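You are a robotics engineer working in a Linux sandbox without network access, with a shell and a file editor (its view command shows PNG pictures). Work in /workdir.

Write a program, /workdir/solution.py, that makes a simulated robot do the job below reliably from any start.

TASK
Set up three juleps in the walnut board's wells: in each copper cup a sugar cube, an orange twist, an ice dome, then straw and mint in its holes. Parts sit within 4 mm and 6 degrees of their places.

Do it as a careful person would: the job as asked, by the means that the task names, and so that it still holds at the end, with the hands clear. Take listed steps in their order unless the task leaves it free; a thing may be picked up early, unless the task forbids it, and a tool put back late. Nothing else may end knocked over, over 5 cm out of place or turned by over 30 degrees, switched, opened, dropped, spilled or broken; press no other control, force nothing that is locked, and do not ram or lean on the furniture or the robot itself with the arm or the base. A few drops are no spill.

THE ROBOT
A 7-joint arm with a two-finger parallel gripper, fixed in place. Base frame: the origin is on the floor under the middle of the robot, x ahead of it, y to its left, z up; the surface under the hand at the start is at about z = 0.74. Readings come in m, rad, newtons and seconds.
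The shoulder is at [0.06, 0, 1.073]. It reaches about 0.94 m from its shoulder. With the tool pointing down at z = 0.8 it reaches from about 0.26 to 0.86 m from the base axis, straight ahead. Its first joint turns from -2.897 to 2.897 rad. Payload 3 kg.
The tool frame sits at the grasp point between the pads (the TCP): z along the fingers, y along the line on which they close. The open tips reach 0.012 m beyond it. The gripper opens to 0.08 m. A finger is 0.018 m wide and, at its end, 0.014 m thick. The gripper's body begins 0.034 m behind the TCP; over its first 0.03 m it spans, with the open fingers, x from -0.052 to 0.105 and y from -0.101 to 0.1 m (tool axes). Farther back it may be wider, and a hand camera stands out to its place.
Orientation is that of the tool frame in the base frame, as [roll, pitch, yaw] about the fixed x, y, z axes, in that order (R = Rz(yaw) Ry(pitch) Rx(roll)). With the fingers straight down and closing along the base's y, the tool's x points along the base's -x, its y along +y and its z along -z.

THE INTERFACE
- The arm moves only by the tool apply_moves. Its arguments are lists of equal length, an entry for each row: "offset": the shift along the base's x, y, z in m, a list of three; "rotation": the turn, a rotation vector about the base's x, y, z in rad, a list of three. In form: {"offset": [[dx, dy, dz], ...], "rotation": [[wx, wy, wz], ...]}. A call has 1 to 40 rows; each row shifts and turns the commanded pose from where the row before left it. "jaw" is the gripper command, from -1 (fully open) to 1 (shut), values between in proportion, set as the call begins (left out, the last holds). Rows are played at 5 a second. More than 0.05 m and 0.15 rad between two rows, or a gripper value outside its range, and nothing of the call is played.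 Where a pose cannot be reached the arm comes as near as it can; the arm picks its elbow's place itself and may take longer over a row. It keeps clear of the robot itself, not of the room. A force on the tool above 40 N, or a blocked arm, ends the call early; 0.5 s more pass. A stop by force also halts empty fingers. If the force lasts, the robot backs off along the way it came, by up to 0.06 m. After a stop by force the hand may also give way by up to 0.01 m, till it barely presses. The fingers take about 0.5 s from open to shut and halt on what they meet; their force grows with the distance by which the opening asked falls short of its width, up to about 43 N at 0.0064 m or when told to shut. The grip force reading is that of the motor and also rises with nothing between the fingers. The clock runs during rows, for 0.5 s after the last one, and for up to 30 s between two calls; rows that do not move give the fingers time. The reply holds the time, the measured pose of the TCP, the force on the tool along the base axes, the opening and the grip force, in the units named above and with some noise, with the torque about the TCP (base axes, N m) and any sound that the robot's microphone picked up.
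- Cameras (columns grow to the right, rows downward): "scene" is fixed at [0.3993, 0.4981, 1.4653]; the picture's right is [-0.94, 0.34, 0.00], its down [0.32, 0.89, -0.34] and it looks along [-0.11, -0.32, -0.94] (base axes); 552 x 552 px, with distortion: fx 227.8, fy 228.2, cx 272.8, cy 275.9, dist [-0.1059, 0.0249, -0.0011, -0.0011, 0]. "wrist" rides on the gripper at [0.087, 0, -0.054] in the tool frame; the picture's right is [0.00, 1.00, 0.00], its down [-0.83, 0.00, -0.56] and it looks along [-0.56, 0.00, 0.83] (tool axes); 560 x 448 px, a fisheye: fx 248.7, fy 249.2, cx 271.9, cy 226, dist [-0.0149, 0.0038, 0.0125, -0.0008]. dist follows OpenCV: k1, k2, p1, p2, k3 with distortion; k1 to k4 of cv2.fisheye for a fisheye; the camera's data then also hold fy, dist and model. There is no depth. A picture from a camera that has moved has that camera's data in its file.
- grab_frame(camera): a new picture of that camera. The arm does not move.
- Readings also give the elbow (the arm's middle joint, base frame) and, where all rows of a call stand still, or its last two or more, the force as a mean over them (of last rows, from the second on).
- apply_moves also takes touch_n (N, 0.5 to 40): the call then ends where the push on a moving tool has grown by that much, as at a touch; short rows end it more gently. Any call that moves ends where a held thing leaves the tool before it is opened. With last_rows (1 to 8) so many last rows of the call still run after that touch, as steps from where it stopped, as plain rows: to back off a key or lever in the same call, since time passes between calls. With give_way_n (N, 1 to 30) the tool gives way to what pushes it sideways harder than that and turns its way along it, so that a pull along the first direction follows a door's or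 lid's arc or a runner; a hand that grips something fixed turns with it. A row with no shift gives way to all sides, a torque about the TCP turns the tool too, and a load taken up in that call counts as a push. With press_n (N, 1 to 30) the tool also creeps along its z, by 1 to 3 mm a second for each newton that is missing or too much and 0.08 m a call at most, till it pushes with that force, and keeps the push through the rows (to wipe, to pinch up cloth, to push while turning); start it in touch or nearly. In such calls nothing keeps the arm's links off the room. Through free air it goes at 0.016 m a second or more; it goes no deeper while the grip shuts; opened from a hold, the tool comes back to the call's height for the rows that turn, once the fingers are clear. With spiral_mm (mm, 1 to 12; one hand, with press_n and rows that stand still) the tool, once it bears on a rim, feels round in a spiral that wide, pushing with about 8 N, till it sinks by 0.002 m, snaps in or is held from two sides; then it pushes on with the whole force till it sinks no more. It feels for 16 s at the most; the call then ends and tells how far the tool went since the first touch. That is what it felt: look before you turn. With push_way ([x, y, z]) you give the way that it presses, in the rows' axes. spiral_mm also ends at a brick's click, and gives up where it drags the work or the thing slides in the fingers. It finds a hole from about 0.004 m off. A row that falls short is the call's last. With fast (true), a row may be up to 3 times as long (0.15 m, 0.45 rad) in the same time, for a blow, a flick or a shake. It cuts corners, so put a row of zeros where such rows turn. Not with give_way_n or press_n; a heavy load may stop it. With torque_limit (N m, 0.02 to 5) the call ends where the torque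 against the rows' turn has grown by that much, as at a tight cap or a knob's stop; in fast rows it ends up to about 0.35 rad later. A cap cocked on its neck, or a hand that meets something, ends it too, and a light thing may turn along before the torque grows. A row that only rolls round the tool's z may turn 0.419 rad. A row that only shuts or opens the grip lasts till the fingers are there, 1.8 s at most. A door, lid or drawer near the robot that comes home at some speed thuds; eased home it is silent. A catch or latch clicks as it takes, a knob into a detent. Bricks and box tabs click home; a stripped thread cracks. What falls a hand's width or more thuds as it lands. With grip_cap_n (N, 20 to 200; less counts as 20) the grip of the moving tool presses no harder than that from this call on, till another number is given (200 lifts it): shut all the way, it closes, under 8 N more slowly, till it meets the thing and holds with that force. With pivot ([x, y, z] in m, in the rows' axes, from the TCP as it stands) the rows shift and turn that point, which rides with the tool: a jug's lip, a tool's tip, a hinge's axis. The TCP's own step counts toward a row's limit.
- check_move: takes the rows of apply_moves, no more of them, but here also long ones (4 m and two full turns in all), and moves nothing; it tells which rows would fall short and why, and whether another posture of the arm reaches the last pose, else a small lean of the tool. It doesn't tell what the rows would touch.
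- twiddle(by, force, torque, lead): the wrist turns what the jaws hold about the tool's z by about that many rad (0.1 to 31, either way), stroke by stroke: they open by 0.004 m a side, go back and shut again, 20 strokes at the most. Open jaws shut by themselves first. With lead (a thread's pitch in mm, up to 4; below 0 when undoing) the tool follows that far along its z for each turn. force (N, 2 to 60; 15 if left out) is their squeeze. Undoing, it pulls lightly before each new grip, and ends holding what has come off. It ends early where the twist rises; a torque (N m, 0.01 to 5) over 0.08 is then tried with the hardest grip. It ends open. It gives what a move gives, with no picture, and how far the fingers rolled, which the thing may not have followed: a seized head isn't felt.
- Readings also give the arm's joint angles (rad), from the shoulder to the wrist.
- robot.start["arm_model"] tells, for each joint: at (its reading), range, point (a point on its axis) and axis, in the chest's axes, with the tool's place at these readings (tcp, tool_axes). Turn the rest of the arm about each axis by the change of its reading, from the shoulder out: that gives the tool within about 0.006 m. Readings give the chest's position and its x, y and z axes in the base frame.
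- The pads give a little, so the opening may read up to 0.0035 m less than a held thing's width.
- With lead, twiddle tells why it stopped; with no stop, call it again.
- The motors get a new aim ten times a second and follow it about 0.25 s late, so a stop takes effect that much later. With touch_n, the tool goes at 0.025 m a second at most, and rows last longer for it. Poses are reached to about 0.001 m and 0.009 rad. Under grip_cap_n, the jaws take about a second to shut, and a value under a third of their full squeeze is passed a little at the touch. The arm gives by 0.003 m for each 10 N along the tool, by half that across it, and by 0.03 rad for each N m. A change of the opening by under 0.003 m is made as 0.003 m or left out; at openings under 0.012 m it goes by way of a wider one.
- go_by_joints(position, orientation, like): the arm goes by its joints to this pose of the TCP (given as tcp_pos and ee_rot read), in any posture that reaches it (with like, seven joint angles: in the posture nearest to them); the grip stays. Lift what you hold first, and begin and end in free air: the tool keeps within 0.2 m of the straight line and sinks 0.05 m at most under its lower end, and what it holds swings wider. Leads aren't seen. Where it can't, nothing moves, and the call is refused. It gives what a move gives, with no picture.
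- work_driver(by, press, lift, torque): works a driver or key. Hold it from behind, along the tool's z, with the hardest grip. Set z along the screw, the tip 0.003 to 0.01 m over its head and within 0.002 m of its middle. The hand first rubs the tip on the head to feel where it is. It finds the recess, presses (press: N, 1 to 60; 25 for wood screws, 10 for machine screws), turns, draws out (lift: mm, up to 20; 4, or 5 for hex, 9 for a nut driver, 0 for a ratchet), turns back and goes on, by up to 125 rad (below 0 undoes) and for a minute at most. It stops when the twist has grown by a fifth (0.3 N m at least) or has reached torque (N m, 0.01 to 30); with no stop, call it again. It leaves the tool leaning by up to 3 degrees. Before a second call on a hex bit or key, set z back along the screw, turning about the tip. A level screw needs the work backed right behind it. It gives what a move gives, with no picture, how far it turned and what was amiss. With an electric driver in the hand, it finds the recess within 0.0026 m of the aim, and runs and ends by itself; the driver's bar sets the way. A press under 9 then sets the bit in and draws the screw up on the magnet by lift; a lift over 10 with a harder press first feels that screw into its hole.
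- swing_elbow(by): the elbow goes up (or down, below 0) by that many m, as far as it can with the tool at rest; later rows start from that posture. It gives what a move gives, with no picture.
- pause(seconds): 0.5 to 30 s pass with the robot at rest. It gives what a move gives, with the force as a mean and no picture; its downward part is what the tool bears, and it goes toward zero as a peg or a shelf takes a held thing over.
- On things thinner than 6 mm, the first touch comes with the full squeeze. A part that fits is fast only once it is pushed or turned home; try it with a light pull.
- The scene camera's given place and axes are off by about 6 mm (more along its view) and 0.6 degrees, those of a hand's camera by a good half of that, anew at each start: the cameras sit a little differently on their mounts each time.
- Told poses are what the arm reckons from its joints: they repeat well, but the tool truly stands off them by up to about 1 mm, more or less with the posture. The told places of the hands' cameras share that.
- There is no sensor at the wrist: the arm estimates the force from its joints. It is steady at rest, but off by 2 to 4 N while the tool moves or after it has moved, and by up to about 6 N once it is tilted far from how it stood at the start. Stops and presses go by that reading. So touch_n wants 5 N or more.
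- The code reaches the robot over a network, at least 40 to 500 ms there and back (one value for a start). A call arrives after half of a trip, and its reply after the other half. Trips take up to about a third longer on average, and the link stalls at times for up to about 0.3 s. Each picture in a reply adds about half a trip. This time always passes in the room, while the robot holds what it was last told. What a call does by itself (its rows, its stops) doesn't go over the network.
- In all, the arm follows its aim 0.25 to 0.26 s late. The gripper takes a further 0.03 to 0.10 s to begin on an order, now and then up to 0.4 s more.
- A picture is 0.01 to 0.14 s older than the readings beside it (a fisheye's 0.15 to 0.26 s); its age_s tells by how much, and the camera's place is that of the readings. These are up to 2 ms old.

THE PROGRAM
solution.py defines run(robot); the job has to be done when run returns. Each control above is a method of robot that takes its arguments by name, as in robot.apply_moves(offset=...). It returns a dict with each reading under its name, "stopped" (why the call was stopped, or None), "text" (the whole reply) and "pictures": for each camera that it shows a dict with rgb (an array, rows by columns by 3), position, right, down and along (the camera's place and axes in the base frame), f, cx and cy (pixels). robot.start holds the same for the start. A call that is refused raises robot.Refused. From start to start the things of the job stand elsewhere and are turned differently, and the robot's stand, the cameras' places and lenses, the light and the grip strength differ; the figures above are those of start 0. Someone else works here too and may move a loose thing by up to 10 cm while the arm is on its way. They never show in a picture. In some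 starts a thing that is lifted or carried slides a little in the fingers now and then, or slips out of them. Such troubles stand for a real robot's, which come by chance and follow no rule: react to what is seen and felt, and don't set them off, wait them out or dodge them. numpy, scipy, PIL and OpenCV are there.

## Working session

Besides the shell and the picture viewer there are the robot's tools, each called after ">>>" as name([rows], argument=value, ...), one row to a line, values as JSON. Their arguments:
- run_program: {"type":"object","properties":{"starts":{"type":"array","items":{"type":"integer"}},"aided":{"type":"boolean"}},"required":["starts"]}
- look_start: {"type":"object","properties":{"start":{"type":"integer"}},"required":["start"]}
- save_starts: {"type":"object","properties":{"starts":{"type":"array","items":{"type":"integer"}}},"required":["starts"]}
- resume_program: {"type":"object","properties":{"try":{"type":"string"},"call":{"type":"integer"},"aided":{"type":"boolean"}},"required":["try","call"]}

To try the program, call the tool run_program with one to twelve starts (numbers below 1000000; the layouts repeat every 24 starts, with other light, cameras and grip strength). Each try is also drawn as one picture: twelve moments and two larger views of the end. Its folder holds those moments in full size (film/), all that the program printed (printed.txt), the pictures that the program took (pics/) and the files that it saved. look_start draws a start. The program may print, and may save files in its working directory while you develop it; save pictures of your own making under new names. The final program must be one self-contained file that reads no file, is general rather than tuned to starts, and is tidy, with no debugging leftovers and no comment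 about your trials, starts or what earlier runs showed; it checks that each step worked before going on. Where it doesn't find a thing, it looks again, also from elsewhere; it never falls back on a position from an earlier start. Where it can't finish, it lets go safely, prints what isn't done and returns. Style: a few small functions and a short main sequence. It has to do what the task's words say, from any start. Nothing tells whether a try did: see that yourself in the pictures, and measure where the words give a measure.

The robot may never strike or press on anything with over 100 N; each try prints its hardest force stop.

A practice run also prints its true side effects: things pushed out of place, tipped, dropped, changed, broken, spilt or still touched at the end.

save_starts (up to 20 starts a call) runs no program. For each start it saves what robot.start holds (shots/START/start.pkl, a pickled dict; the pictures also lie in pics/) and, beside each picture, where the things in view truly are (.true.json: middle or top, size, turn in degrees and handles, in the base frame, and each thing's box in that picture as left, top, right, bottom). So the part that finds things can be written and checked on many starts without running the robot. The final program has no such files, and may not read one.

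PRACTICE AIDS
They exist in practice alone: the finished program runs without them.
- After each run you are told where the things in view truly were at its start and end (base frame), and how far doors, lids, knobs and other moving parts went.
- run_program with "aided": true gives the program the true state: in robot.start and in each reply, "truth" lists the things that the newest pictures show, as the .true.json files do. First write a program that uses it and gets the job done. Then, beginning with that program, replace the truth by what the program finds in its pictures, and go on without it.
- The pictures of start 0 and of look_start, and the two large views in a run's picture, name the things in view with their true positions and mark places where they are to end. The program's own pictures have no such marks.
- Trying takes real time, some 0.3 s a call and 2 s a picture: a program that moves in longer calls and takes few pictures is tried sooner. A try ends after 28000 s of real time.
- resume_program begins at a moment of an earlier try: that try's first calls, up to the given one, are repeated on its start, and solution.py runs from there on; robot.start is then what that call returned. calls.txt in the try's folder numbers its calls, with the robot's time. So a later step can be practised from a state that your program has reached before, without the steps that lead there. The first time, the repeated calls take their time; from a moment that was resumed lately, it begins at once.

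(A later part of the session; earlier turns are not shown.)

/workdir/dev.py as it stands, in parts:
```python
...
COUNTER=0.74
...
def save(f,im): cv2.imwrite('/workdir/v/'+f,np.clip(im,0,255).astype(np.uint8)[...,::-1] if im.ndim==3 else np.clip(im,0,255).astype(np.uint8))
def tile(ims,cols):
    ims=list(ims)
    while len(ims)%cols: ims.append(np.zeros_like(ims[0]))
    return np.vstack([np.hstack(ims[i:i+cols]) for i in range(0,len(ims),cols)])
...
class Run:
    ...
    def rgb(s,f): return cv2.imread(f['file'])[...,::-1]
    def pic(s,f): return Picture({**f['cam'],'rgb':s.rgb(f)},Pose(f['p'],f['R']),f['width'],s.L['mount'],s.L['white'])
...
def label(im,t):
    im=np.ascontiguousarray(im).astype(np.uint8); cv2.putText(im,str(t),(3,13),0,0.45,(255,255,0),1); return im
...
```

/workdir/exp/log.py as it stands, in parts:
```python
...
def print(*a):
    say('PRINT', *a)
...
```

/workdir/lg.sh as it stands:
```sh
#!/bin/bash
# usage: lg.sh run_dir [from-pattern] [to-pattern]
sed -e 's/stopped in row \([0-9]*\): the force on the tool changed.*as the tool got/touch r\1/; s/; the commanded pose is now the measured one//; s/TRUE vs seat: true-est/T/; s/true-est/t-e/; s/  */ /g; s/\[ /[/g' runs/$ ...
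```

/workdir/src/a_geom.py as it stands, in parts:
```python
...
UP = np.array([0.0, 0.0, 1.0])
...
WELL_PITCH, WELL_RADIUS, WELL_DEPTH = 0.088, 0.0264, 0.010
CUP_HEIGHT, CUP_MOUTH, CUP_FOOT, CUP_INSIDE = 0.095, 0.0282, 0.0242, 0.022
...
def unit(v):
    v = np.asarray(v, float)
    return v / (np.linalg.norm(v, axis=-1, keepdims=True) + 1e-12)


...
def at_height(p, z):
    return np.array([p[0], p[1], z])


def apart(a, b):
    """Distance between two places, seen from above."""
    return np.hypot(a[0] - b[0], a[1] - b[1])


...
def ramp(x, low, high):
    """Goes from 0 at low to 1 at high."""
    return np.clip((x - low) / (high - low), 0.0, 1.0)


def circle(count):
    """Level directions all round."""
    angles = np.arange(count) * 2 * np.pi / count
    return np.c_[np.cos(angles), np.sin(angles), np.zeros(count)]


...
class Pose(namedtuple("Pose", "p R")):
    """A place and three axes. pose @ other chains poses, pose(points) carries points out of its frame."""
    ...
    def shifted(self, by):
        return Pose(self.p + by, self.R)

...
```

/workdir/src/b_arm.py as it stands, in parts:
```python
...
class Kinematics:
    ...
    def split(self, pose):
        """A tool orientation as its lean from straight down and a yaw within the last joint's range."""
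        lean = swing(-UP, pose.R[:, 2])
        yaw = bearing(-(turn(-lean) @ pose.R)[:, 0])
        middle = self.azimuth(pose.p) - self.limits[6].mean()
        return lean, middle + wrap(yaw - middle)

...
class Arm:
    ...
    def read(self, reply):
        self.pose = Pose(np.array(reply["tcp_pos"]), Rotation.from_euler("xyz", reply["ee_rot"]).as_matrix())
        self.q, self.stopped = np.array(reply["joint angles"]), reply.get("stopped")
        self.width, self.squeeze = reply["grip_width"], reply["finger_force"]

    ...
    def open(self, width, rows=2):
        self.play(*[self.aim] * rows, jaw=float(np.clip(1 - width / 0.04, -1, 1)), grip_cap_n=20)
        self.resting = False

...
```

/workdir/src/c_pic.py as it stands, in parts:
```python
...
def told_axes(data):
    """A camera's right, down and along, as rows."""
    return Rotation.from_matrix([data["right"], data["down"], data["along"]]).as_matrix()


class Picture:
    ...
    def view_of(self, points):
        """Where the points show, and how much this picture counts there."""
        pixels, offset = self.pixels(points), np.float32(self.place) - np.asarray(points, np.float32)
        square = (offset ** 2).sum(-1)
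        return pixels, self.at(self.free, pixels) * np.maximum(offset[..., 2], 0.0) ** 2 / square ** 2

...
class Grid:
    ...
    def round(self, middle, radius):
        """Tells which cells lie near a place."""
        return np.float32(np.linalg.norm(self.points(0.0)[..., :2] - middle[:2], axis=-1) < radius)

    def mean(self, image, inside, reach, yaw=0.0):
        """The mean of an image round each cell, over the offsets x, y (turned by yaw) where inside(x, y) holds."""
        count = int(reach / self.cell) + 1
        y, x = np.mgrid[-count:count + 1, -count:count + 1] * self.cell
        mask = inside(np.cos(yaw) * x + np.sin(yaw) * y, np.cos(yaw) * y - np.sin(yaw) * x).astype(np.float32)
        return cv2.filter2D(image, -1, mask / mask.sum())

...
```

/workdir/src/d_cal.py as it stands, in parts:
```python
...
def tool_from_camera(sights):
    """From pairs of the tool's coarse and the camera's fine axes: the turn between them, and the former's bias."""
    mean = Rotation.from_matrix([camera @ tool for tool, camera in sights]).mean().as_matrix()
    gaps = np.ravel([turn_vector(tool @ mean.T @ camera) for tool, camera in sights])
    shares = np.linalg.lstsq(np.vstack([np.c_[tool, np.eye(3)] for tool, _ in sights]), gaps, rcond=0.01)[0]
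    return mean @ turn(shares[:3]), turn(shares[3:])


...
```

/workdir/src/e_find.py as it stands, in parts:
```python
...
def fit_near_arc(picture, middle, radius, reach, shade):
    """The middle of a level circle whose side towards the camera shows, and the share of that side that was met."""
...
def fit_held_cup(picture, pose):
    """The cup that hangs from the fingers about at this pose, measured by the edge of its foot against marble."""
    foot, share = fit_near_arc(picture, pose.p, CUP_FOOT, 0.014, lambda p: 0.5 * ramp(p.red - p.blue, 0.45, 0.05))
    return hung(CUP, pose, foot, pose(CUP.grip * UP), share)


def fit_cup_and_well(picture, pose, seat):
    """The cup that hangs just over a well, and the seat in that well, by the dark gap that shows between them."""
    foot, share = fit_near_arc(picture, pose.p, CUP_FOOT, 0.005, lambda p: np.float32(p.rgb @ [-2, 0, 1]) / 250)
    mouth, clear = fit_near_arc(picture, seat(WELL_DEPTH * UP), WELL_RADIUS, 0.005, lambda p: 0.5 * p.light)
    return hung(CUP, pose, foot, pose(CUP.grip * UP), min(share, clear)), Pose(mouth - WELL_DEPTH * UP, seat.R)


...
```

```bash
cd /workdir; ./lg.sh 051_start118 | awk '$1>=163 && $1<=250' | grep -v "CALL swing" | cut -c1-150;  ./lg.sh 051_start118 | awk '$1>=425 && $1<=475' | grep -v "CALL swing" | cut -c1-150
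```

```text
163  inspect copper cup 1 T [-0.8 0.3 -0.5] yaw -1 tilt 0 | seen foot [-1.3 -0.4 -0.8] mid [-1.3 -0.4 -0.8] yaw -5.4 tilt 0.0 q 0.95
163  FIT copper cup 0
163  plan [620.9 284.8 786.9] 1.0 tilt 0.40
170  close t-e [-0.1 -0.2 -0.9] yaw 6 tilt 0
184  held fetch off [-0. -0.1 0.2] tilt 1/0 yaw 6 w 58.5 f 21.6 level [-1.6 -1.1]
186  held set_cup/measure_load off [0.1 1.3 0.1] tilt 1/1 yaw 6 w 58.5 f 21.9 level [-9.8 5. ]
186  fit_cup q 1.00 moved [-1.2 1.4 0.5] t-e [0.8 -0.3 -0.1] yaw 6 tilt 1
190  held set_cup off [0.2 0.2 -0.1] tilt 1/0 yaw 6 w 58.5 f 21.9 level [-4.5 3.2]
190  gap q 0.90 cup [-0.8 1.8] well [-0.3 0.1]
193  settle [-0. 0.1]
194  STOP set_cup/feel_in touch r1 [-0.7, 0.8, -1.3] [0.3559, 0.1454, 0.8459]
196  held set_cup/feel_in off [-1.3 -0.4 -0.9] tilt 1/0 yaw 4 w 58.1 f 20.6 level [-4.8 1.2]
197  CAUGHT
200  held set_cup off [-0.9 -0.8 -0.7] tilt 1/0 yaw 4 w 58.1 f 21.5 level [-4.8 1.2]
200  gap q 0.78 cup [-2.2 -0.6] well [-0.2 -0.5]
204  settle [-0.2 -0.3]
205  STOP set_cup/feel_in touch r1 [-0.9, -0.6, -2.8] [0.3556, 0.1455, 0.8453]
207  held set_cup/feel_in off [-1.1 -0.8 -2.3] tilt 2/0 yaw 2 w 57.6 f 19.9 level [-0.6 3.4]
208  CAUGHT
211  held set_cup off [-0.8 -0.5 -1.7] tilt 2/0 yaw 2 w 57.6 f 20.1 level [-0.6 3.4]
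211  gap q 0.70 cup [-1.9 0.1] well [0.2 0.3]
216  settle [-0.1 0.5]
217  STOP set_cup/feel_in touch r1 [-2.2, -0.5, 0.4] [0.3555, 0.1447, 0.8425]
219  held set_cup/feel_in off [-0.2 0. -2.3] tilt 3/0 yaw 2 w 57.4 f 19.1 level [1.7 -1.7]
220  CAUGHT
223  held set_cup off [0.2 -0.8 -0.3] tilt 3/0 yaw 2 w 57.4 f 19.1 level [0.3 -1.4]
223  gap q 0.78 cup [1.2 -0.3] well [-0. 0.2]
225  settle [-0.3 0.1]
226  STOP set_cup/feel_in touch r1 [-0.8, 0.8, -2.1] [0.3567, 0.1457, 0.8428]
228  held set_cup/feel_in off [0.3 -0.2 -0.3] tilt 2/0 yaw 1 w 57.2 f 19.0 level [-4.1 -0.4]
229  CAUGHT
232  held set_cup off [-0.1 0.1 -0.2] tilt 2/0 yaw 1 w 57.2 f 19.8 level [-4.1 -0.4]
232  gap q 0.78 cup [0. 0.7] well [0.1 0.1]
235  settle [-0.1 -0.4]
236  STOP set_cup/feel_in touch r1 [-0.8, 0.7, -1.7] [0.356, 0.1455, 0.8419]
238  held set_cup/feel_in off [-0.1 -0.4 -1.1] tilt 3/0 yaw 1 w 57.2 f 19.0 level [-2.1 4.4]
239  CAUGHT
242  held set_cup off [-0.2 -0.7 -1.2] tilt 3/0 yaw 1 w 57.2 f 19.0 level [0.4 -3.8]
242  gap q 0.74 cup [-0.6 -0.7] well [-0.4 -0.2]
248  settle [-0.1 0.3]
249  STOP set_cup/feel_in touch r1 [-1.2, -0.5, -0.7] [0.3546, 0.1454, 0.8422]
425  held set_cup off [0.6 -0.3 -0.4] tilt 2/0 yaw -0 w 59.3 f 21.6 level [1.6 2. ]
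425  gap q 0.74 cup [0. -0.4] well [0.3 -0.1]
428  settle [-0.2 0.2]
429  STOP set_cup/feel_in touch r1 [-0.1, -0.1, -1.5] [0.3549, 0.1444, 0.8432]
431  held set_cup/feel_in off [0.3 -0.5 -1.2] tilt 2/0 yaw -0 w 59.3 f 21.6 level [4.3 4.6]
432  CAUGHT
435  held set_cup off [0.2 -0.4 -0.3] tilt 2/0 yaw -0 w 59.3 f 21.1 level [-2.7 -5.2]
435  gap q 0.75 cup [0.2 -0.1] well [0.1 -0.2]
438  settle [0.1 0.3]
439  STOP set_cup/feel_in touch r1 [-1.2, 0.4, 0.2] [0.3542, 0.1434, 0.8423]
441  held set_cup/feel_in off [0.1 -1. -0.5] tilt 2/0 yaw -0 w 59.1 f 21.1 level [-0.4 -6.2]
442  CAUGHT
445  held set_cup off [0. -0.4 -0.4] tilt 2/0 yaw -1 w 59.1 f 21.4 level [-1.3 1.8]
445  gap q 0.67 cup [0.2 -0.4] well [-0.1 0.2]
447  settle [-0.4 0.1]
448  STOP set_cup/feel_in touch r1 [-0.7, 0.2, -1.2] [0.3529, 0.1452, 0.8431]
450  held set_cup/feel_in off [-0.9 -0.8 -0.3] tilt 2/0 yaw -1 w 59.1 f 20.9 level [-4.7 2.3]
451  CAUGHT
454  held set_cup off [-1.1 -0.5 -1.3] tilt 2/0 yaw -0 w 59.1 f 21.1 level [4.5 2.6]
454  gap q 0.74 cup [-2.6 -1.4] well [-0.4 -0.4]
459  settle [0.2 0. ]
462  held set_cup/feel_in off [0.7 -0.4 -2.2] tilt 2/0 yaw -0 w 59.1 f 20.9 level [1.5 1.4]
472  inspect copper cup 0 T [0. 0.6 -0.5] yaw -0 tilt 0 | seen foot [-0.6 1. -0.4] mid [-0.6 1. -0.4] yaw -5.4 tilt 0.0 q 0.94
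472  FIT sugar cube 2
472  plan [670.9 -136.6 750.8] 4.5 tilt 0.00
472  plan [623.9 -135.3 750.9] 4.4 tilt 0.00
472  plan [576.9 -134.2 750.9] 2.6 tilt 0.00
```

```bash
cd /workdir; sed -n 1,145p src/e_find.py
```

```text
# ------------------------------------------------------------------ finding things by their edges

def steepest(profiles, span):
    """Where each profile rises most steeply, and by how much per metre."""
    slope = ndimage.gaussian_filter1d(profiles, 1.5, order=1, mode="nearest") / (span[1] - span[0])
    rows, best = np.arange(len(slope)), np.clip(slope.argmax(1), 1, len(span) - 2)
    before, top, after = slope[rows, best - 1], slope[rows, best], slope[rows, best + 1]
    shift = np.clip(0.5 * (before - after) / np.minimum(before - 2 * top + after, -1e-9), -1, 1)
    return span[best] + shift * (span[1] - span[0]), top


def fit_outline(pictures, outline, guess, slack, reaches=(0.005, 0.0025), shows=None, shade=lambda p: p.gray):
    """Fits an outline's figures to dark-to-bright edges; tells the share of the outline that was met.

    outline(figures) gives level edges as points, each with the direction to its brighter side.
    """
    figures = guess = np.array(guess, float)
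    slack = np.array(slack)
    for reach in reaches:
        points, normals = outline(figures)
        span, marks = np.linspace(-reach, reach, 21), []
        for picture in pictures:
            pixels, weight = picture.view_of(points[:, None] + span[:, None] * normals[:, None])
            offset, rise = steepest(picture.at(shade(picture), pixels), span)
            weight = weight.min(1) * (shows(picture, points, normals) if shows else 1.0)
            marks += [np.c_[np.arange(len(points)), np.tile(picture.place, (len(points), 1)),
                            points + offset[:, None] * normals, weight, rise][weight > 0]]
        marks = np.vstack(marks)
        if len(marks) < 12:
            return guess, 0.0
        index, lens, spot, clear = marks[:, 0].astype(int), marks[:, 1:4], marks[:, 4:7], ramp(marks[:, 8], 4, 20)
        weight = marks[:, 7] / marks[:, 7].max()

        def gaps(figures):
            points, normals = (part[index] for part in outline(figures))
            met = lens + (spot - lens) * ((points[:, 2] - lens[:, 2]) / (spot[:, 2] - lens[:, 2]))[:, None]
            return ((met - points) * normals).sum(1) / 0.0005

        def misfit(figures):
            gap = gaps(figures)
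            return np.r_[np.sqrt(weight * clear) * gap / (1 + gap ** 2) ** 0.35, (figures - guess) / slack]

        figures = least_squares(misfit, figures, x_scale=slack, max_nfev=30).x
    return figures, np.average(clear * (np.abs(gaps(figures)) < 2), weights=weight)


def rectangle(half_length, half_width, step):
    """Points round a rectangle, short of its corners, with their outward directions."""
    points, normals = [], []
    for side in (-1, 1):
        for t in np.linspace(-0.75, 0.75, max(int(1.5 * half_length / step), 5)):
            points.append([t * half_length, side * half_width, 0.0])
            normals.append([0.0, side, 0.0])
        for t in np.linspace(-0.75, 0.75, max(int(1.5 * half_width / step), 5)):
            points.append([side * half_length, t * half_width, 0.0])
            normals.append([side, 0.0, 0.0])
    return np.array(points), np.array(normals)


def far_side(picture, points, normals):
    """Tells which edges of a top face stand free against what lies behind them."""
    return ((points - picture.place) * normals).sum(1) > 0.0


def fit_board(pictures, middle, yaw):
    points, normals = rectangle(*BOARD_SIZE[:2], 0.004)
    sides, ways = len(points), circle(36)
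    points = np.vstack([points] + [ways * WELL_RADIUS + [k * WELL_PITCH, 0, 0] for k in (-1, 0, 1)])
    normals = np.vstack([normals, ways, ways, ways])
    well = np.arange(len(points)) >= sides

    def outline(f):
        grown = points + normals * np.where(well, f[4], f[3])[:, None]
        return grown @ turn(f[2] * UP).T + [f[0], f[1], COUNTER + BOARD_SIZE[2]], normals @ turn(f[2] * UP).T

    f, share = fit_outline(pictures, outline, [*middle[:2], yaw, 0, 0], [0.01, 0.01, 0.1, 1e-4, 1e-4],
                           (0.008, 0.004, 0.0025), lambda *edge: far_side(*edge) | well)
    return Part(BOARD, at_height(f, COUNTER), f[2], quality=share)


def find_boards(pictures, middle, reach):
    grid, (length, width, height) = Grid(middle, reach + BOARD_SIZE[0], 0.003), BOARD_SIZE
    walnut = blend(pictures, (ramp(p.red, 0.07, 0.15) * ramp(p.light, -0.15, -0.35) * ramp(p.blue, -0.42, -0.28)
                              for p in pictures), grid.points(COUNTER + height))
    score, middle, yaw = grid.best(
        lambda yaw: 3 * grid.box(walnut, yaw, length, width) - 2 * grid.box(walnut, yaw, length + 0.01, width + 0.01),
        np.radians(np.arange(0, 180, 2)), COUNTER)
    return sure([fit_board(pictures, middle, yaw)] if score > 0.6 else [], 0.35)


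def sure(parts, least):
    """The parts that were seen well enough, the best first, each once."""
    kept = []
    for part in sorted(parts, key=lambda part: -part.quality):
        if part.quality >= least and all(np.linalg.norm(part.middle - other.middle) > 0.008 for other in kept):
            kept.append(part)
    return kept


def fit_cup(pictures, rim):
    ways = circle(48)
    f, share = fit_outline(pictures, lambda f: (f[:3] + ways * f[3], ways), [*rim, CUP_MOUTH],
                           [0.01, 0.01, 0.002, 0.0003])
    return Part(CUP, f[:3] - CUP_HEIGHT * UP, quality=share)


def find_cups(pictures, middle, reach, floor=COUNTER):
    grid = Grid(middle, reach + 0.035, 0.002)
    inside = blend(pictures, (ramp(p.light, -0.7, -1.4) * ramp(p.red - p.blue, 0.0, 0.2) for p in pictures),
                   grid.points(floor + CUP_HEIGHT))
    score = grid.ring(inside, 0.019, 0.026) - grid.ring(inside, 0.030, 0.035)
    return sure([fit_cup(pictures, rim) for rim in grid.peaks(score, 0.3, 0.03, floor + CUP_HEIGHT)], 0.5)


def fit_near_arc(picture, middle, radius, reach, shade):
    """The middle of a level circle whose side towards the camera shows, and the share of that side that was met."""
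    ways = circle(72)
    ways = ways[ways @ unit(at_height(picture.place - middle, 0.0)) > 0.35]
    f, share = fit_outline([picture], lambda f: (at_height(f, middle[2]) + ways * f[2], ways), [*middle[:2], radius],
                           [0.01, 0.01, 0.0001], (reach, 0.004, 0.0025), shade=shade)
    return at_height(f, middle[2]), share


def fit_held_cup(picture, pose):
    """The cup that hangs from the fingers about at this pose, measured by the edge of its foot against marble."""
    foot, share = fit_near_arc(picture, pose.p, CUP_FOOT, 0.014, lambda p: 0.5 * ramp(p.red - p.blue, 0.45, 0.05))
    return hung(CUP, pose, foot, pose(CUP.grip * UP), share)


def fit_cup_and_well(picture, pose, seat):
    """The cup that hangs just over a well, and the seat in that well, by the dark gap that shows between them."""
    foot, share = fit_near_arc(picture, pose.p, CUP_FOOT, 0.005, lambda p: np.float32(p.rgb @ [-2, 0, 1]) / 250)
    mouth, clear = fit_near_arc(picture, seat(WELL_DEPTH * UP), WELL_RADIUS, 0.005, lambda p: 0.5 * p.light)
    return hung(CUP, pose, foot, pose(CUP.grip * UP), min(share, clear)), Pose(mouth - WELL_DEPTH * UP, seat.R)


def hung(kind, pose, foot, upper, quality):
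    """A part turned from a pose, no more than it takes to have its axis run from foot through upper."""
    part = Part(kind, foot, quality=quality)
    part.pose = Pose(foot, turn(swing(pose.R[:, 2], upper - foot)) @ pose.R)
    return part
```

```bash
cd /workdir; ./lg.sh 051_start119 | awk '$1>=78 && $1<=150' | grep -v -E "CALL swing|settle|CAUGHT" | cut -c1-150; cat > t114.py <<'E'
from dev import *
ims=[]
for name,w in (('051_start118',0),('051_start119',2)):
    r=Run(name)
    fs=[f for f in r.F if f['step']==('copper cup',w) and f['tag'] in('set_cup','set_cup/feel_in')][:4]
    sp,sR=r.L['seats']['copper cup',w]
    for f in fs:
        p=r.pic(f); im=r.rgb(f).copy()
        pose=Pose(f['p'],f['R'])@Pose(*f['held'])
        px,_=p.view_of(pose(CUP_FOOT*circle(36))); pw,_=p.view_of(sp+WELL_DEPTH*UP+WELL_RADIUS*circle(36))
        c=px.mean(0).round().astype(int); x0,y0=c[0]-56,c[1]-60
        im=cv2.resize(im[y0:y0+100,x0:x0+112],None,fx=4,fy=4,interpolation=cv2.INTER_CUBIC)
        im=np.uint8(255*(im/255.)**0.6)
        for P,col in ((px,(255,0,0)),(pw,(0,255,255))):
            for q in P: cv2.circle(im,(int(round((q[0]-x0+.5)*4)),int(round((q[1]-y0+.5)*4))),1,col,-1)
        ims.append(label(im,'%d %s'%(f['call'],f['tag'])))
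save('a.png',tile(ims,4))
E
python3 t114.py
```

```text
78  survey mount [6.6 4.7 -0.8 -3.2 3.4 -3.4] [('cup', 3), ('cube', 3), ('twist', 3), ('dome', 3), ('straw', 3), ('mint', 3)] board -86
78  FIT copper cup 2
78  plan [457.5 179.7 787.3] 1.0 tilt 0.60
78  plan [566.8 297.9 787.2] 1.0 tilt 0.60
78  plan [743. 298.7 786.5] 1.0 tilt 0.60
87  close t-e [0. -0. -1.] yaw -5 tilt 0
98  held fetch off [0.1 0.2 0.5] tilt 1/0 yaw -5 w 59.2 f 21.0 level [-0.9 0.4]
100  held set_cup/measure_load off [-1.1 0.9 0.6] tilt 1/0 yaw -4 w 59.2 f 21.0 level [-7.1 1. ]
100  fit_cup q 1.00 moved [-2.3 1. 1.6] t-e [-0.1 -0.5 0.2] yaw -4 tilt 1
104  held set_cup off [-0.3 0.6 -0.1] tilt 2/0 yaw -4 w 59.2 f 20.9 level [-5. 1.6]
104  gap q 0.72 cup [-1. 0.3] well [-0.2 -0.3]
107  STOP set_cup/feel_in touch r1 [1.1, -0.6, 0.2] [0.3431, 0.0433, 0.848]
109  held set_cup/feel_in off [0.1 0.1 -1.1] tilt 3/0 yaw -5 w 58.9 f 20.8 level [-4.4 3.4]
113  held set_cup off [-0.6 -0.5 -0.8] tilt 3/0 yaw -6 w 58.9 f 20.2 level [2.6 -0.3]
113  gap q 0.62 cup [-1.7 -0.2] well [-0. 0.2]
118  STOP set_cup/feel_in touch r1 [1.5, 0.7, -1.2] [0.3427, 0.0429, 0.8475]
120  held set_cup/feel_in off [-0.9 -0.1 -3. ] tilt 6/0 yaw 4 w 57.9 f 17.8 level [2.3 -0.8]
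124  held set_cup off [-0.4 0.4 -3.1] tilt 6/0 yaw 4 w 57.9 f 18.1 level [2.3 -0.8]
124  gap q 0.70 cup [-1.4 2.3] well [0.1 -0. ]
133  STOP set_cup/feel_in touch r1 [0.5, 0.2, 0.6] [0.3428, 0.0427, 0.8454]
135  held set_cup/feel_in off [-0.3 -0.4 -3.9] tilt 7/0 yaw 3 w 57.6 f 17.8 level [-2.7 -2.8]
139  held set_cup off [1.1 -0.6 -1.6] tilt 7/0 yaw 3 w 57.6 f 16.6 level [5.4 -6.4]
139  gap q 0.64 cup [1.1 -1.2] well [-0.2 0.9]
144  STOP set_cup/feel_in touch r1 [0.9, 0.7, 0.1] [0.3431, 0.0413, 0.8443]
146  held set_cup/feel_in off [-1.4 0.2 -4.7] tilt 7/0 yaw 1 w 57.0 f 20.9 level [0.3 -0.8]
150  held set_cup off [-1. 0.1 -3.1] tilt 7/0 yaw 1 w 57.0 f 20.6 level [0.3 -0.8]
150  gap q 0.69 cup [-1.7 2.4] well [0.7 -0.5]
```

View /workdir/v/a.png

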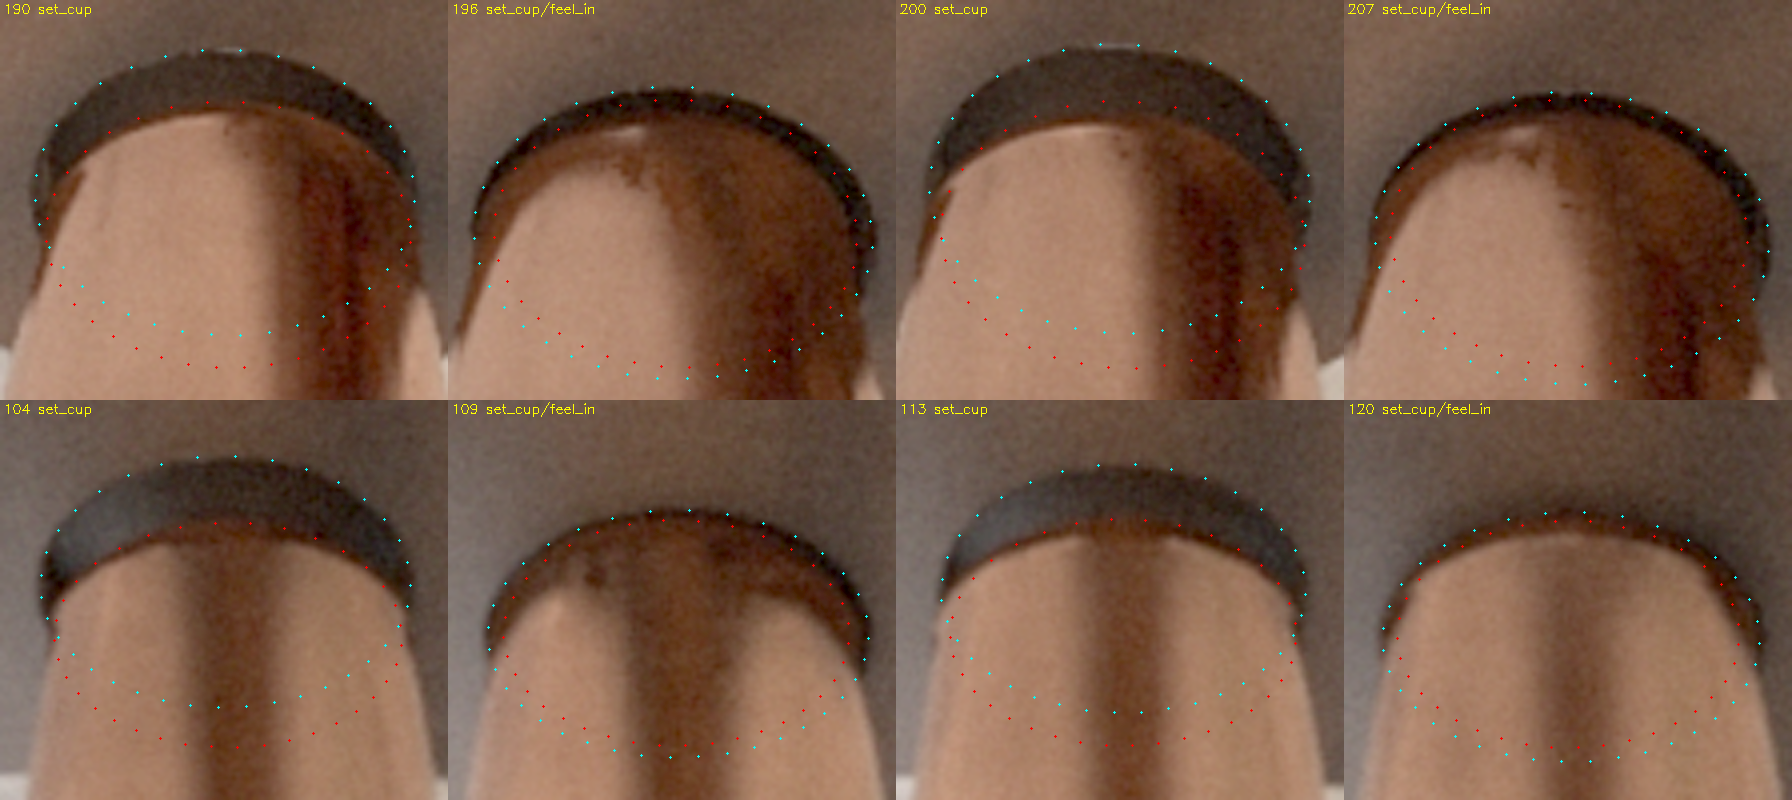

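```bash
cd /workdir; cat > t115.py <<'E'
from dev import *
import sys,re
rows=[]
for d in sorted(glob.glob('/workdir/runs/04[3-9]_start*')+glob.glob('/workdir/runs/05*_start*')):
    if not os.path.exists(d+'/log.pkl'): continue
    r=Run(os.path.basename(d)); txt=open(d+'/log.txt').read().split('\n')
    for i,f in enumerate(r.F):
        if f['tag']=='fetch' and f['load']=='copper cup' and i+3<len(r.F):
            g=r.F[i+1]; h=next((x for x in r.F[i+1:i+5] if x['tag']=='set_cup'),None)
            if 'measure_load' not in g['tag'] or not h: continue
            held=Pose(*f['held']); out=[]
            for x,fn in ((g,lambda p,pose:fit_held_cup(p,pose)),(h,lambda p,pose:fit_cup_and_well(p,pose,Pose(*r.L['seats'][f['step']]))[0])):
                p=r.pic(x); pose=Pose(x['p'],told_axes(x['cam']).T@tool_from_camera(r.L['sights'])[0])@held
                s=fn(p,pose); way=unit(at_height(p.place-pose.p,0)); out+=[(s.foot-pose.p)@way*1e3,(s.foot-pose.p)@np.cross(UP,way)*1e3]
            v=p.place-pose.p-way*CUP_FOOT; tan=v@way/v[2]
            nx=next(x for x in r.F[i+1:] if 'feel_in' in x['tag'] or x is r.F[-1])
            caught=any(l.split()[2:3]==['CAUGHT'] and 0<=int(l.split()[0])-nx['call']<3 for l in txt if len(l.split())>2 and l.split()[0].isdigit())
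            footz=(Pose(r.F[i-1]['p'],r.F[i-1]['R'])@held).p[2]
            rows.append((np.arccos(min(-held.R[2,2],1))*np.sign(held.R[0,2]),tan,*out,(footz-COUNTER)*1e3,caught,int(d.split('/')[-1][:3]),int(d.split('start')[-1])))
rows=np.array(rows); rows=rows[np.argsort(rows[:,1])]
np.set_printoptions(precision=1,threshold=100000)
for t in np.unique(rows[:,0].round(1)):
    m=rows[rows[:,0].round(1)==t]; print('tilt',t,'n',len(m),'tan %.2f'%m[:,1].mean(),'mean',m[:,2:7].mean(0),'sd',m[:,2:7].std(0),'caught',m[:,7].sum())
print(rows[rows[:,7]>0])
E
python3 t115.py; python3 - <<'E'
from dev import *
ims=[]
for name,w in (('051_start118',0),('051_start119',2),('051_start112',2)):
    r=Run(name); f=[f for f in r.F if f['step']==('copper cup',w) and f['tag']=='set_cup'][0]; ims.append(r.rgb(f))
save('a.png',tile(ims,3))
E
```

```text
tilt -0.6 n 6 tan 0.89 mean [-2.1 -0.5 -3.1 -0.7  1.1] sd [0.6 0.4 1.1 0.4 0.4] caught 5.0
tilt -0.4 n 3 tan 0.70 mean [-0.5 -0.8 -0.8 -1.5  0.7] sd [1.2 0.5 1.8 1.6 0.4] caught 2.0
tilt -0.2 n 4 tan 0.58 mean [-0.2 -0.5 -0.1 -1.2  0. ] sd [0.6 0.5 0.6 0.8 1.1] caught 3.0
tilt -0.0 n 43 tan 0.44 mean [-0.2 -0.   0.3  0.   0.1] sd [0.6 0.6 0.7 1.  0.6] caught 4.0
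[[ -0.    0.5   0.4  -0.5   1.   -0.6   0.4   1.   47.  143. ]
 [ -0.    0.5  -0.2  -0.4   0.7   0.1  -0.7   1.   47.  128. ]
 [  0.    0.5  -0.2   0.5  -0.4   0.8  -0.1   1.   51.  112. ]
 [  0.    0.5   0.   -0.5   0.9   0.1   0.3   1.   50.  104. ]
 [ -0.2   0.6   0.4  -0.1   0.1  -0.5   0.1   1.   47.  132. ]
 [ -0.2   0.6  -1.1  -1.4  -0.9  -1.7  -1.7   1.   47.  121. ]
 [ -0.2   0.6   0.2  -0.1  -0.2  -2.3   1.3   1.   47.  128. ]
 [ -0.4   0.7  -1.4  -0.7  -2.   -1.9   0.5   1.   51.  118. ]
 [ -0.4   0.7  -1.3  -1.4  -2.   -3.2   0.4   1.   51.  118. ]
 [ -0.6   0.9  -1.6  -0.1  -2.4  -0.5   1.1   1.   51.  119. ]
 [ -0.6   0.9  -2.4  -0.3  -3.5  -0.6   1.    1.   51.  119. ]
 [ -0.6   0.9  -2.8  -0.8  -4.2  -1.3   0.5   1.   51.  119. ]
 [ -0.6   0.9  -2.2  -0.6  -3.8  -1.    0.9   1.   51.  119. ]
 [ -0.6   0.9  -2.3  -1.1  -3.9  -0.9   1.2   1.   51.  119. ]]
```

View /workdir/v/a.png

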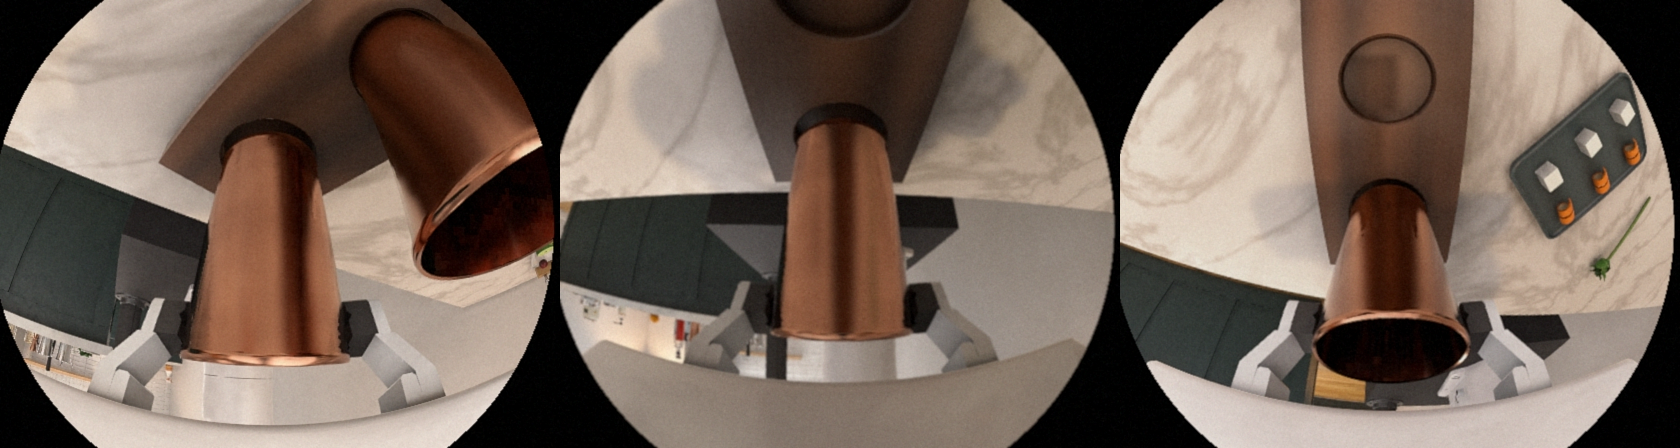

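```bash
cd /workdir; cat > t116.py <<'E'
from dev import *
import sys,re
rows=[];ims=[]
for d in sorted(glob.glob('/workdir/runs/04[3-9]_start*')+glob.glob('/workdir/runs/05*_start*')):
    if not os.path.exists(d+'/log.pkl'): continue
    r=Run(os.path.basename(d))
    for i,f in enumerate(r.F):
        if f['tag']=='fetch' and f['load']=='copper cup':
            g=r.F[i-1]; held=Pose(*f['held'])
            if 'grip' not in g['tag']: continue
            T=lambda x:Pose(x['p'],told_axes(x['cam']).T@tool_from_camera(r.L['sights'])[0])
            p=r.pic(g); pose=T(g)@held; way=unit(at_height(p.place-pose.p,0)); side=np.cross(UP,way)
            v=p.place-pose.p-way*CUP_FOOT; tan=v@way/v[2]
            out=[]
            for x in (r.F[i-2],g):
                p2=r.pic(x); foot,q=fit_near_arc(p2,at_height(pose.p,COUNTER),CUP_FOOT,0.008,lambda p: 0.5 * ramp(p.red - p.blue, 0.45, 0.05)); out+=[(foot-pose.p)@way*1e3,(foot-pose.p)@side*1e3]
            p3=r.pic(f); ps=T(f)@held; foot,q=fit_near_arc(p3,ps.p+UP*(COUNTER-pose.p[2]),CUP_FOOT,0.008,lambda p: 0.5 * ramp(p.red - p.blue, 0.45, 0.05)); out+=[(foot-ps.p)@way*1e3,(foot-ps.p)@side*1e3]
            t=min((t for t in g['truth'] if 'cup' in t['name']),key=lambda t:apart(t['centre'],pose.p))
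            rows.append((np.arccos(min(-held.R[2,2],1)),tan,*out,(t['centre']-pose.p)@way*1e3,(t['centre']-pose.p)@side*1e3,(pose.p[2]-COUNTER)*1e3,t['tilt'],int(d.split('start')[-1])))
            if tan>0.65 and len(ims)<8:
                im=r.rgb(g); px,_=p.view_of(at_height(pose.p,COUNTER)+CUP_FOOT*circle(36)); c=px.mean(0).round().astype(int); x0,y0=c[0]-56,c[1]-50
                im=cv2.resize(im[y0:y0+80,x0:x0+112],None,fx=4,fy=4,interpolation=cv2.INTER_CUBIC)
                for q in px: cv2.circle(im,(int(round((q[0]-x0+.5)*4)),int(round((q[1]-y0+.5)*4))),1,(0,255,255),-1)
                ims.append(label(im,d[-3:]+' %.2f'%tan))
rows=np.array(rows); rows=rows[np.argsort(rows[:,1])]
np.set_printoptions(precision=1,threshold=100000)
m=rows[rows[:,0]<0.1]; print(len(m),m.mean(0),m.std(0))
print(rows[rows[:,0]>0.1]); save('a.png',tile(ims,4))
E
python3 t116.py
```

```text
109 [  0.    0.4  -0.7   0.3  -0.9   0.1  -0.9  -0.    0.5   0.1   1.8   0.1 111.6] [ 0.   0.   0.9  0.7  1.3  0.7  1.3  0.6  0.8  0.5  3.7  0.3 12.5]
[[  0.6   0.1   8.4 -16.6  -1.1  -2.1  -2.    3.7   0.5  -0.1   1.8   0.  115. ]
 [  0.6   0.1  -3.9  -9.1  -1.7   0.1  -2.1  -5.8   0.    0.4   1.3   0.  115. ]
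 [  0.6   0.1  -7.8  -0.7  -2.3  -0.9  -2.5  -1.3   1.1  -0.1   0.7   0.  115. ]
 [  0.6   0.1   0.3 -13.1  -3.5  -0.6  -4.   -3.    0.4   0.3   0.5   0.  115. ]
 [  0.6   0.1   3.5 -12.9  -5.2  -0.6  -5.1  -1.4   0.2   1.2   1.4   1.  115. ]
 [  0.2   0.6   0.4  -0.5   0.4  -0.2   0.1   0.1   0.8   0.    0.1   0.  132. ]
 [  0.2   0.6  -1.1  -1.   -0.8  -1.1  -1.3  -1.3  -0.1  -0.2   0.3   0.  109. ]
 [  0.2   0.6  -0.5   1.8  -0.6   0.8  -0.9   0.6  -0.7   0.7   0.    0.  105. ]
 [  0.2   0.6  -0.7  -0.4  -0.9  -0.3  -0.7   0.    1.    0.4   1.6   0.  119. ]
 [  0.2   0.6  -0.5  -0.5  -0.4  -0.4  -0.2  -0.5   0.6  -0.4  -0.6   0.  102. ]
 [  0.2   0.6  -0.5  -0.4  -0.5  -0.5  -0.8  -0.5   1.   -0.1   0.4   0.  143. ]
 [  0.2   0.6  -1.    0.   -0.7  -0.   -0.9   0.3  -0.8  -0.1   1.3   0.  128. ]
 [  0.2   0.6  -0.5  -2.2  -0.4  -1.   -0.3  -1.4  -0.5  -0.3  -1.7   1.  121. ]
 [  0.2   0.6  -0.7  -0.7  -0.9  -0.8  -1.   -0.7   0.8  -0.1   2.6   0.  108. ]
 [  0.2   0.6  -0.4   0.   -2.6  -0.3  -3.   -0.4  -1.3  -0.5   1.3   0.  104. ]
 [  0.2   0.6  -1.5  -0.4  -1.6  -0.7  -1.8  -0.5  -1.    0.1   1.1   0.  104. ]
 [  0.4   0.7  -2.   -1.6  -1.7  -0.6  -1.8  -0.5   0.7  -1.4   0.4   0.  100. ]
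 [  0.4   0.7  -1.9  -1.3  -2.   -0.7  -1.9  -0.3   0.5  -1.4   0.2   0.  100. ]
 [  0.4   0.7  -1.   -0.8  -1.1  -0.5  -1.3  -0.5  -0.4  -0.5   0.5   0.  118. ]
 [  0.4   0.7  -2.2  -1.4  -2.6  -1.2  -2.4  -1.2  -0.1  -1.4  -0.    1.  100. ]
 [  0.4   0.7  -2.   -1.9  -1.9   0.2  -2.7  -0.2   0.3  -0.4   0.1   0.  100. ]
 [  0.4   0.7  -1.9  -1.6  -2.1  -1.3  -2.6  -1.7  -0.2  -1.6  -0.1   0.  100. ]
 [  0.4   0.7  -2.   -2.   -1.9  -0.4  -2.6  -0.5   0.2  -0.8   0.3   0.  100. ]
 [  0.4   0.7  -1.3  -2.1  -1.3  -1.6  -1.8  -1.4  -0.1  -0.3   0.4   1.  118. ]
 [  0.4   0.7   0.5  -0.9   0.5  -0.7   0.5  -0.2   0.9  -0.1   1.3   0.  115. ]
 [  0.6   0.9  -1.7   0.2  -1.4   0.1  -1.5   0.1   0.6   0.3  -0.1   0.  110. ]
 [  0.6   0.9  -2.8  -0.5  -2.4  -0.2  -2.9  -0.2   0.5   0.4   1.1   0.  119. ]
 [  0.6   0.9  -3.   -0.9  -2.9  -0.4  -3.2  -0.2   0.6  -0.4   1.    0.  119. ]
 [  0.6   0.9  -3.1  -1.3  -2.7  -0.2  -3.   -0.3   0.1   0.1   0.9   0.  119. ]
 [  0.6   0.9  -2.9  -0.6  -2.7   0.2  -3.3   0.3  -0.3   0.6   1.7   0.  119. ]
 [  0.6   0.9  -3.1  -1.1  -3.2  -1.1  -3.7  -0.8  -0.   -0.3   0.5   1.  119. ]
 [  0.6   1.   -3.   -0.6  -3.3  -0.4  -3.5  -0.5  -0.1  -0.2   1.2   0.  119. ]]
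```

View /workdir/v/a.png

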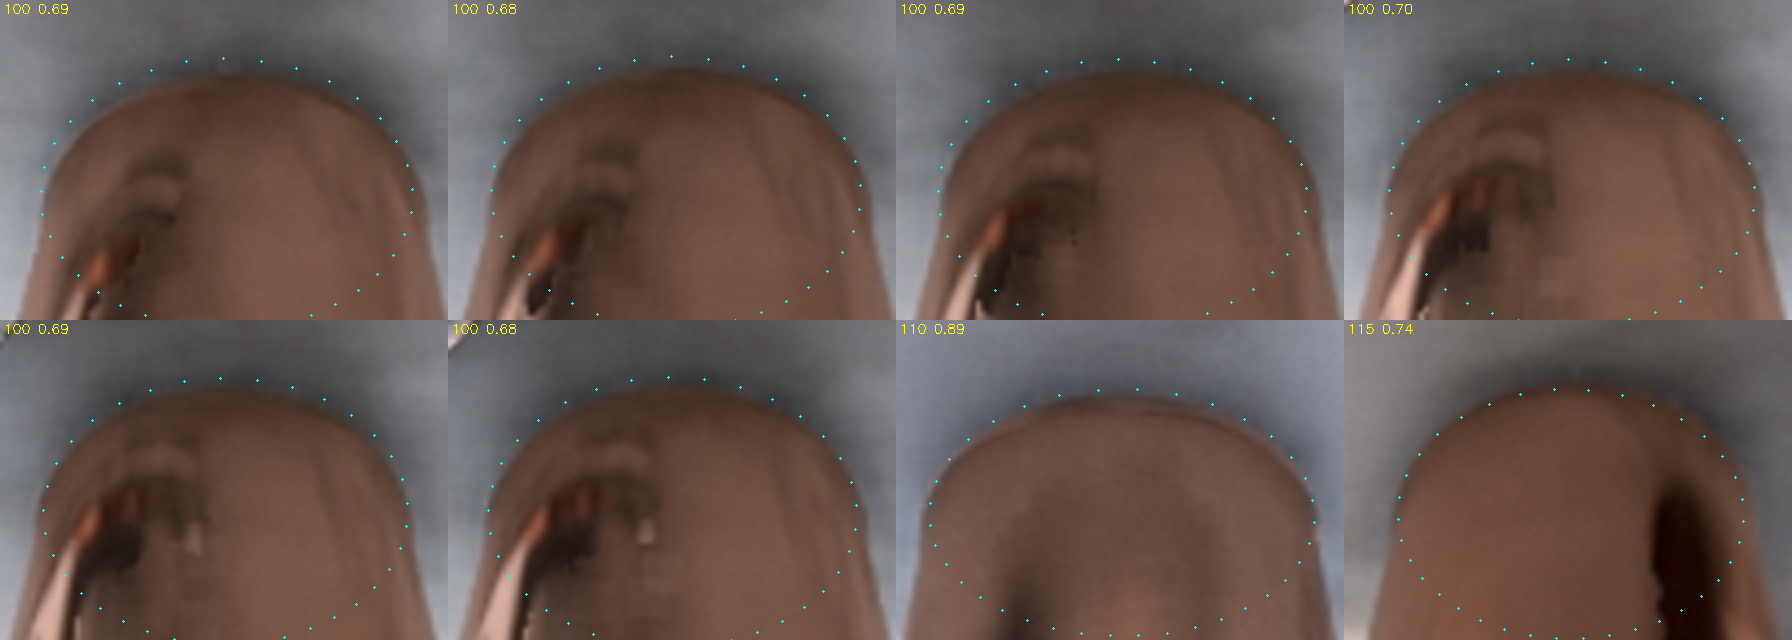

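```bash
cd /workdir; cat > t117.py <<'E'
from dev import *
import sys,re
cases=[]
for d in sorted(glob.glob('/workdir/runs/04[3-9]_start*')+glob.glob('/workdir/runs/05*_start*')):
    if not os.path.exists(d+'/log.pkl'): continue
    r=Run(os.path.basename(d)); nv=0
    for i,f in enumerate(r.F):
        if f['tag']=='fetch' and f['load']=='copper cup' and i+3<len(r.F):
            g=r.F[i+1]; h=next((x for x in r.F[i+1:i+5] if x['tag']=='set_cup'),None)
            if 'measure_load' not in g['tag'] or not h: continue
            T=lambda x:Pose(x['p'],told_axes(x['cam']).T@tool_from_camera(r.L['sights'])[0])
            held=Pose(*f['held']); z=(T(r.F[i-1])@held).p[2]
            if abs(z-COUNTER)>0.003: continue
            held=held.shifted(held.R[:,2]*(COUNTER-z))
            tilt=np.arccos(min(-held.R[2,2],1))
            cases.append((tilt,[(r.pic(x),T(x)@held) for x in (g,h)],Pose(*r.L['seats'][f['step']]),int(d.split('start')[-1])))
print(len(cases))
for rr,hh in ((0.0242,0),(0.025,0.002),(0.0254,0.003),(0.0254,0.004),(0.0258,0.004),(0.0258,0.005)):
    rows=[]
    for tilt,views,seat,s in cases:
        out=[tilt]
        for (p,pose),sh in zip(views,(lambda p: 0.5 * ramp(p.red - p.blue, 0.45, 0.05),lambda p: np.float32(p.rgb @ [-2, 0, 1]) / 250)):
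            way=unit(at_height(p.place-pose.p,0)); m=pose(hh*UP)
            foot,q=fit_near_arc(p,m,rr,0.006,sh); out+=[(foot-m)@way*1e3,(foot-m)@np.cross(UP,way)*1e3,q]
        m=seat(WELL_DEPTH*UP); foot,q=fit_near_arc(p,m,WELL_RADIUS,0.005,lambda p:0.5*p.light); out+=[(foot-m)@way*1e3,(foot-m)@np.cross(UP,way)*1e3,q]
        rows.append(out)
    rows=np.array(rows); print(rr,hh)
    for t in np.unique(rows[:,0].round(1)):
        m=rows[rows[:,0].round(1)==t]; print('  ',t,len(m),np.median(m[:,1:],0),'sd',m[:,[1,2,4,5,7,8]].std(0).round(1))
E
python3 t117.py
```

```text
56
0.0242 0
   0.0 43 [-0.16 -0.05  1.    0.36  0.14  1.    0.06 -0.1   1.  ] sd [0.6 0.6 0.6 1.1 0.4 0.3]
   0.2 4 [-0.29 -0.27  1.    0.27 -1.01  0.85  0.06 -0.1   1.  ] sd [0.3 0.5 0.5 1.3 0.4 0.5]
   0.4 3 [-1.55 -0.71  1.   -2.2  -1.86  0.89 -0.33  0.02  1.  ] sd [0.9 0.5 1.5 1.6 0.3 0.2]
   0.6 6 [-3.16 -0.44  1.   -3.38 -0.74  0.63 -0.12  1.4   1.  ] sd [0.3 0.4 0.9 0.5 0.2 0.8]
0.025 0.002
   0.0 43 [-0.23  0.02  1.    0.31  0.05  1.    0.06 -0.1   1.  ] sd [0.6 0.6 0.6 0.6 0.4 0.3]
   0.2 4 [-0.05 -0.32  1.    0.72 -0.25  0.9   0.06 -0.1   1.  ] sd [0.3 0.5 0.2 0.7 0.4 0.5]
   0.4 3 [-1.07 -0.6   1.   -1.74 -1.48  0.85 -0.33  0.02  1.  ] sd [0.9 0.3 1.5 1.4 0.3 0.2]
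   0.6 6 [-2.2  -0.55  1.   -3.64 -0.75  0.65 -0.12  1.4   1.  ] sd [0.3 0.3 0.5 0.3 0.2 0.8]
0.0254 0.003
   0.0 43 [-0.29  0.01  0.97  0.24  0.08  1.    0.06 -0.1   1.  ] sd [0.6 0.6 0.6 0.6 0.4 0.3]
   0.2 4 [ 0.11 -0.3   0.97  0.75  0.02  0.93  0.06 -0.1   1.  ] sd [0.3 0.5 0.2 0.8 0.4 0.5]
   0.4 3 [-0.79 -0.54  0.94 -1.68 -1.32  0.74 -0.33  0.02  1.  ] sd [0.9 0.2 1.5 1.4 0.3 0.2]
   0.6 6 [-1.52 -0.39  0.84 -3.44 -0.75  0.65 -0.12  1.4   1.  ] sd [0.3 0.2 0.9 0.6 0.2 0.8]
0.0254 0.004
   0.0 43 [ 0.13  0.02  0.94  0.64  0.09  1.    0.06 -0.1   1.  ] sd [0.6 0.6 0.6 0.6 0.4 0.3]
   0.2 4 [ 0.69 -0.29  0.94  1.18 -0.88  0.93  0.06 -0.1   1.  ] sd [0.3 0.5 0.3 0.8 0.4 0.5]
   0.4 3 [-0.09 -0.49  0.91 -1.02 -1.25  0.7  -0.33  0.02  1.  ] sd [0.9 0.2 1.3 1.4 0.3 0.2]
   0.6 6 [-0.62 -0.46  0.81 -2.61 -0.75  0.66 -0.12  1.4   1.  ] sd [0.3 0.2 0.9 0.6 0.2 0.8]
0.0258 0.004
   0.0 43 [-0.3   0.06  0.87  0.12  0.15  0.97  0.06 -0.1   1.  ] sd [0.6 0.6 0.7 0.6 0.4 0.3]
   0.2 4 [ 0.25 -0.26  0.84  0.81 -0.02  0.92  0.06 -0.1   1.  ] sd [0.3 0.5 0.2 0.8 0.4 0.5]
   0.4 3 [-0.52 -0.53  0.88 -1.5  -1.11  0.67 -0.33  0.02  1.  ] sd [0.9 0.1 1.4 1.3 0.3 0.2]
   0.6 6 [-0.85 -0.56  0.74 -3.14 -0.78  0.69 -0.12  1.4   1.  ] sd [0.3 0.4 1.1 0.7 0.2 0.8]
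0.0258 0.005
   0.0 43 [ 0.14  0.03  0.84  0.53  0.13  0.94  0.06 -0.1   1.  ] sd [0.6 0.6 0.7 0.7 0.4 0.3]
   0.2 4 [ 0.84 -0.26  0.83  1.35 -0.36  0.88  0.06 -0.1   1.  ] sd [0.3 0.5 0.1 0.7 0.4 0.5]
   0.4 3 [ 0.19 -0.51  0.82 -0.86 -1.    0.67 -0.33  0.02  1.  ] sd [0.9 0.1 1.4 1.3 0.3 0.2]
   0.6 6 [ 0.09 -0.57  0.72 -2.28 -0.79  0.7  -0.12  1.4   1.  ] sd [0.3 0.5 1.  0.9 0.2 0.8]
```

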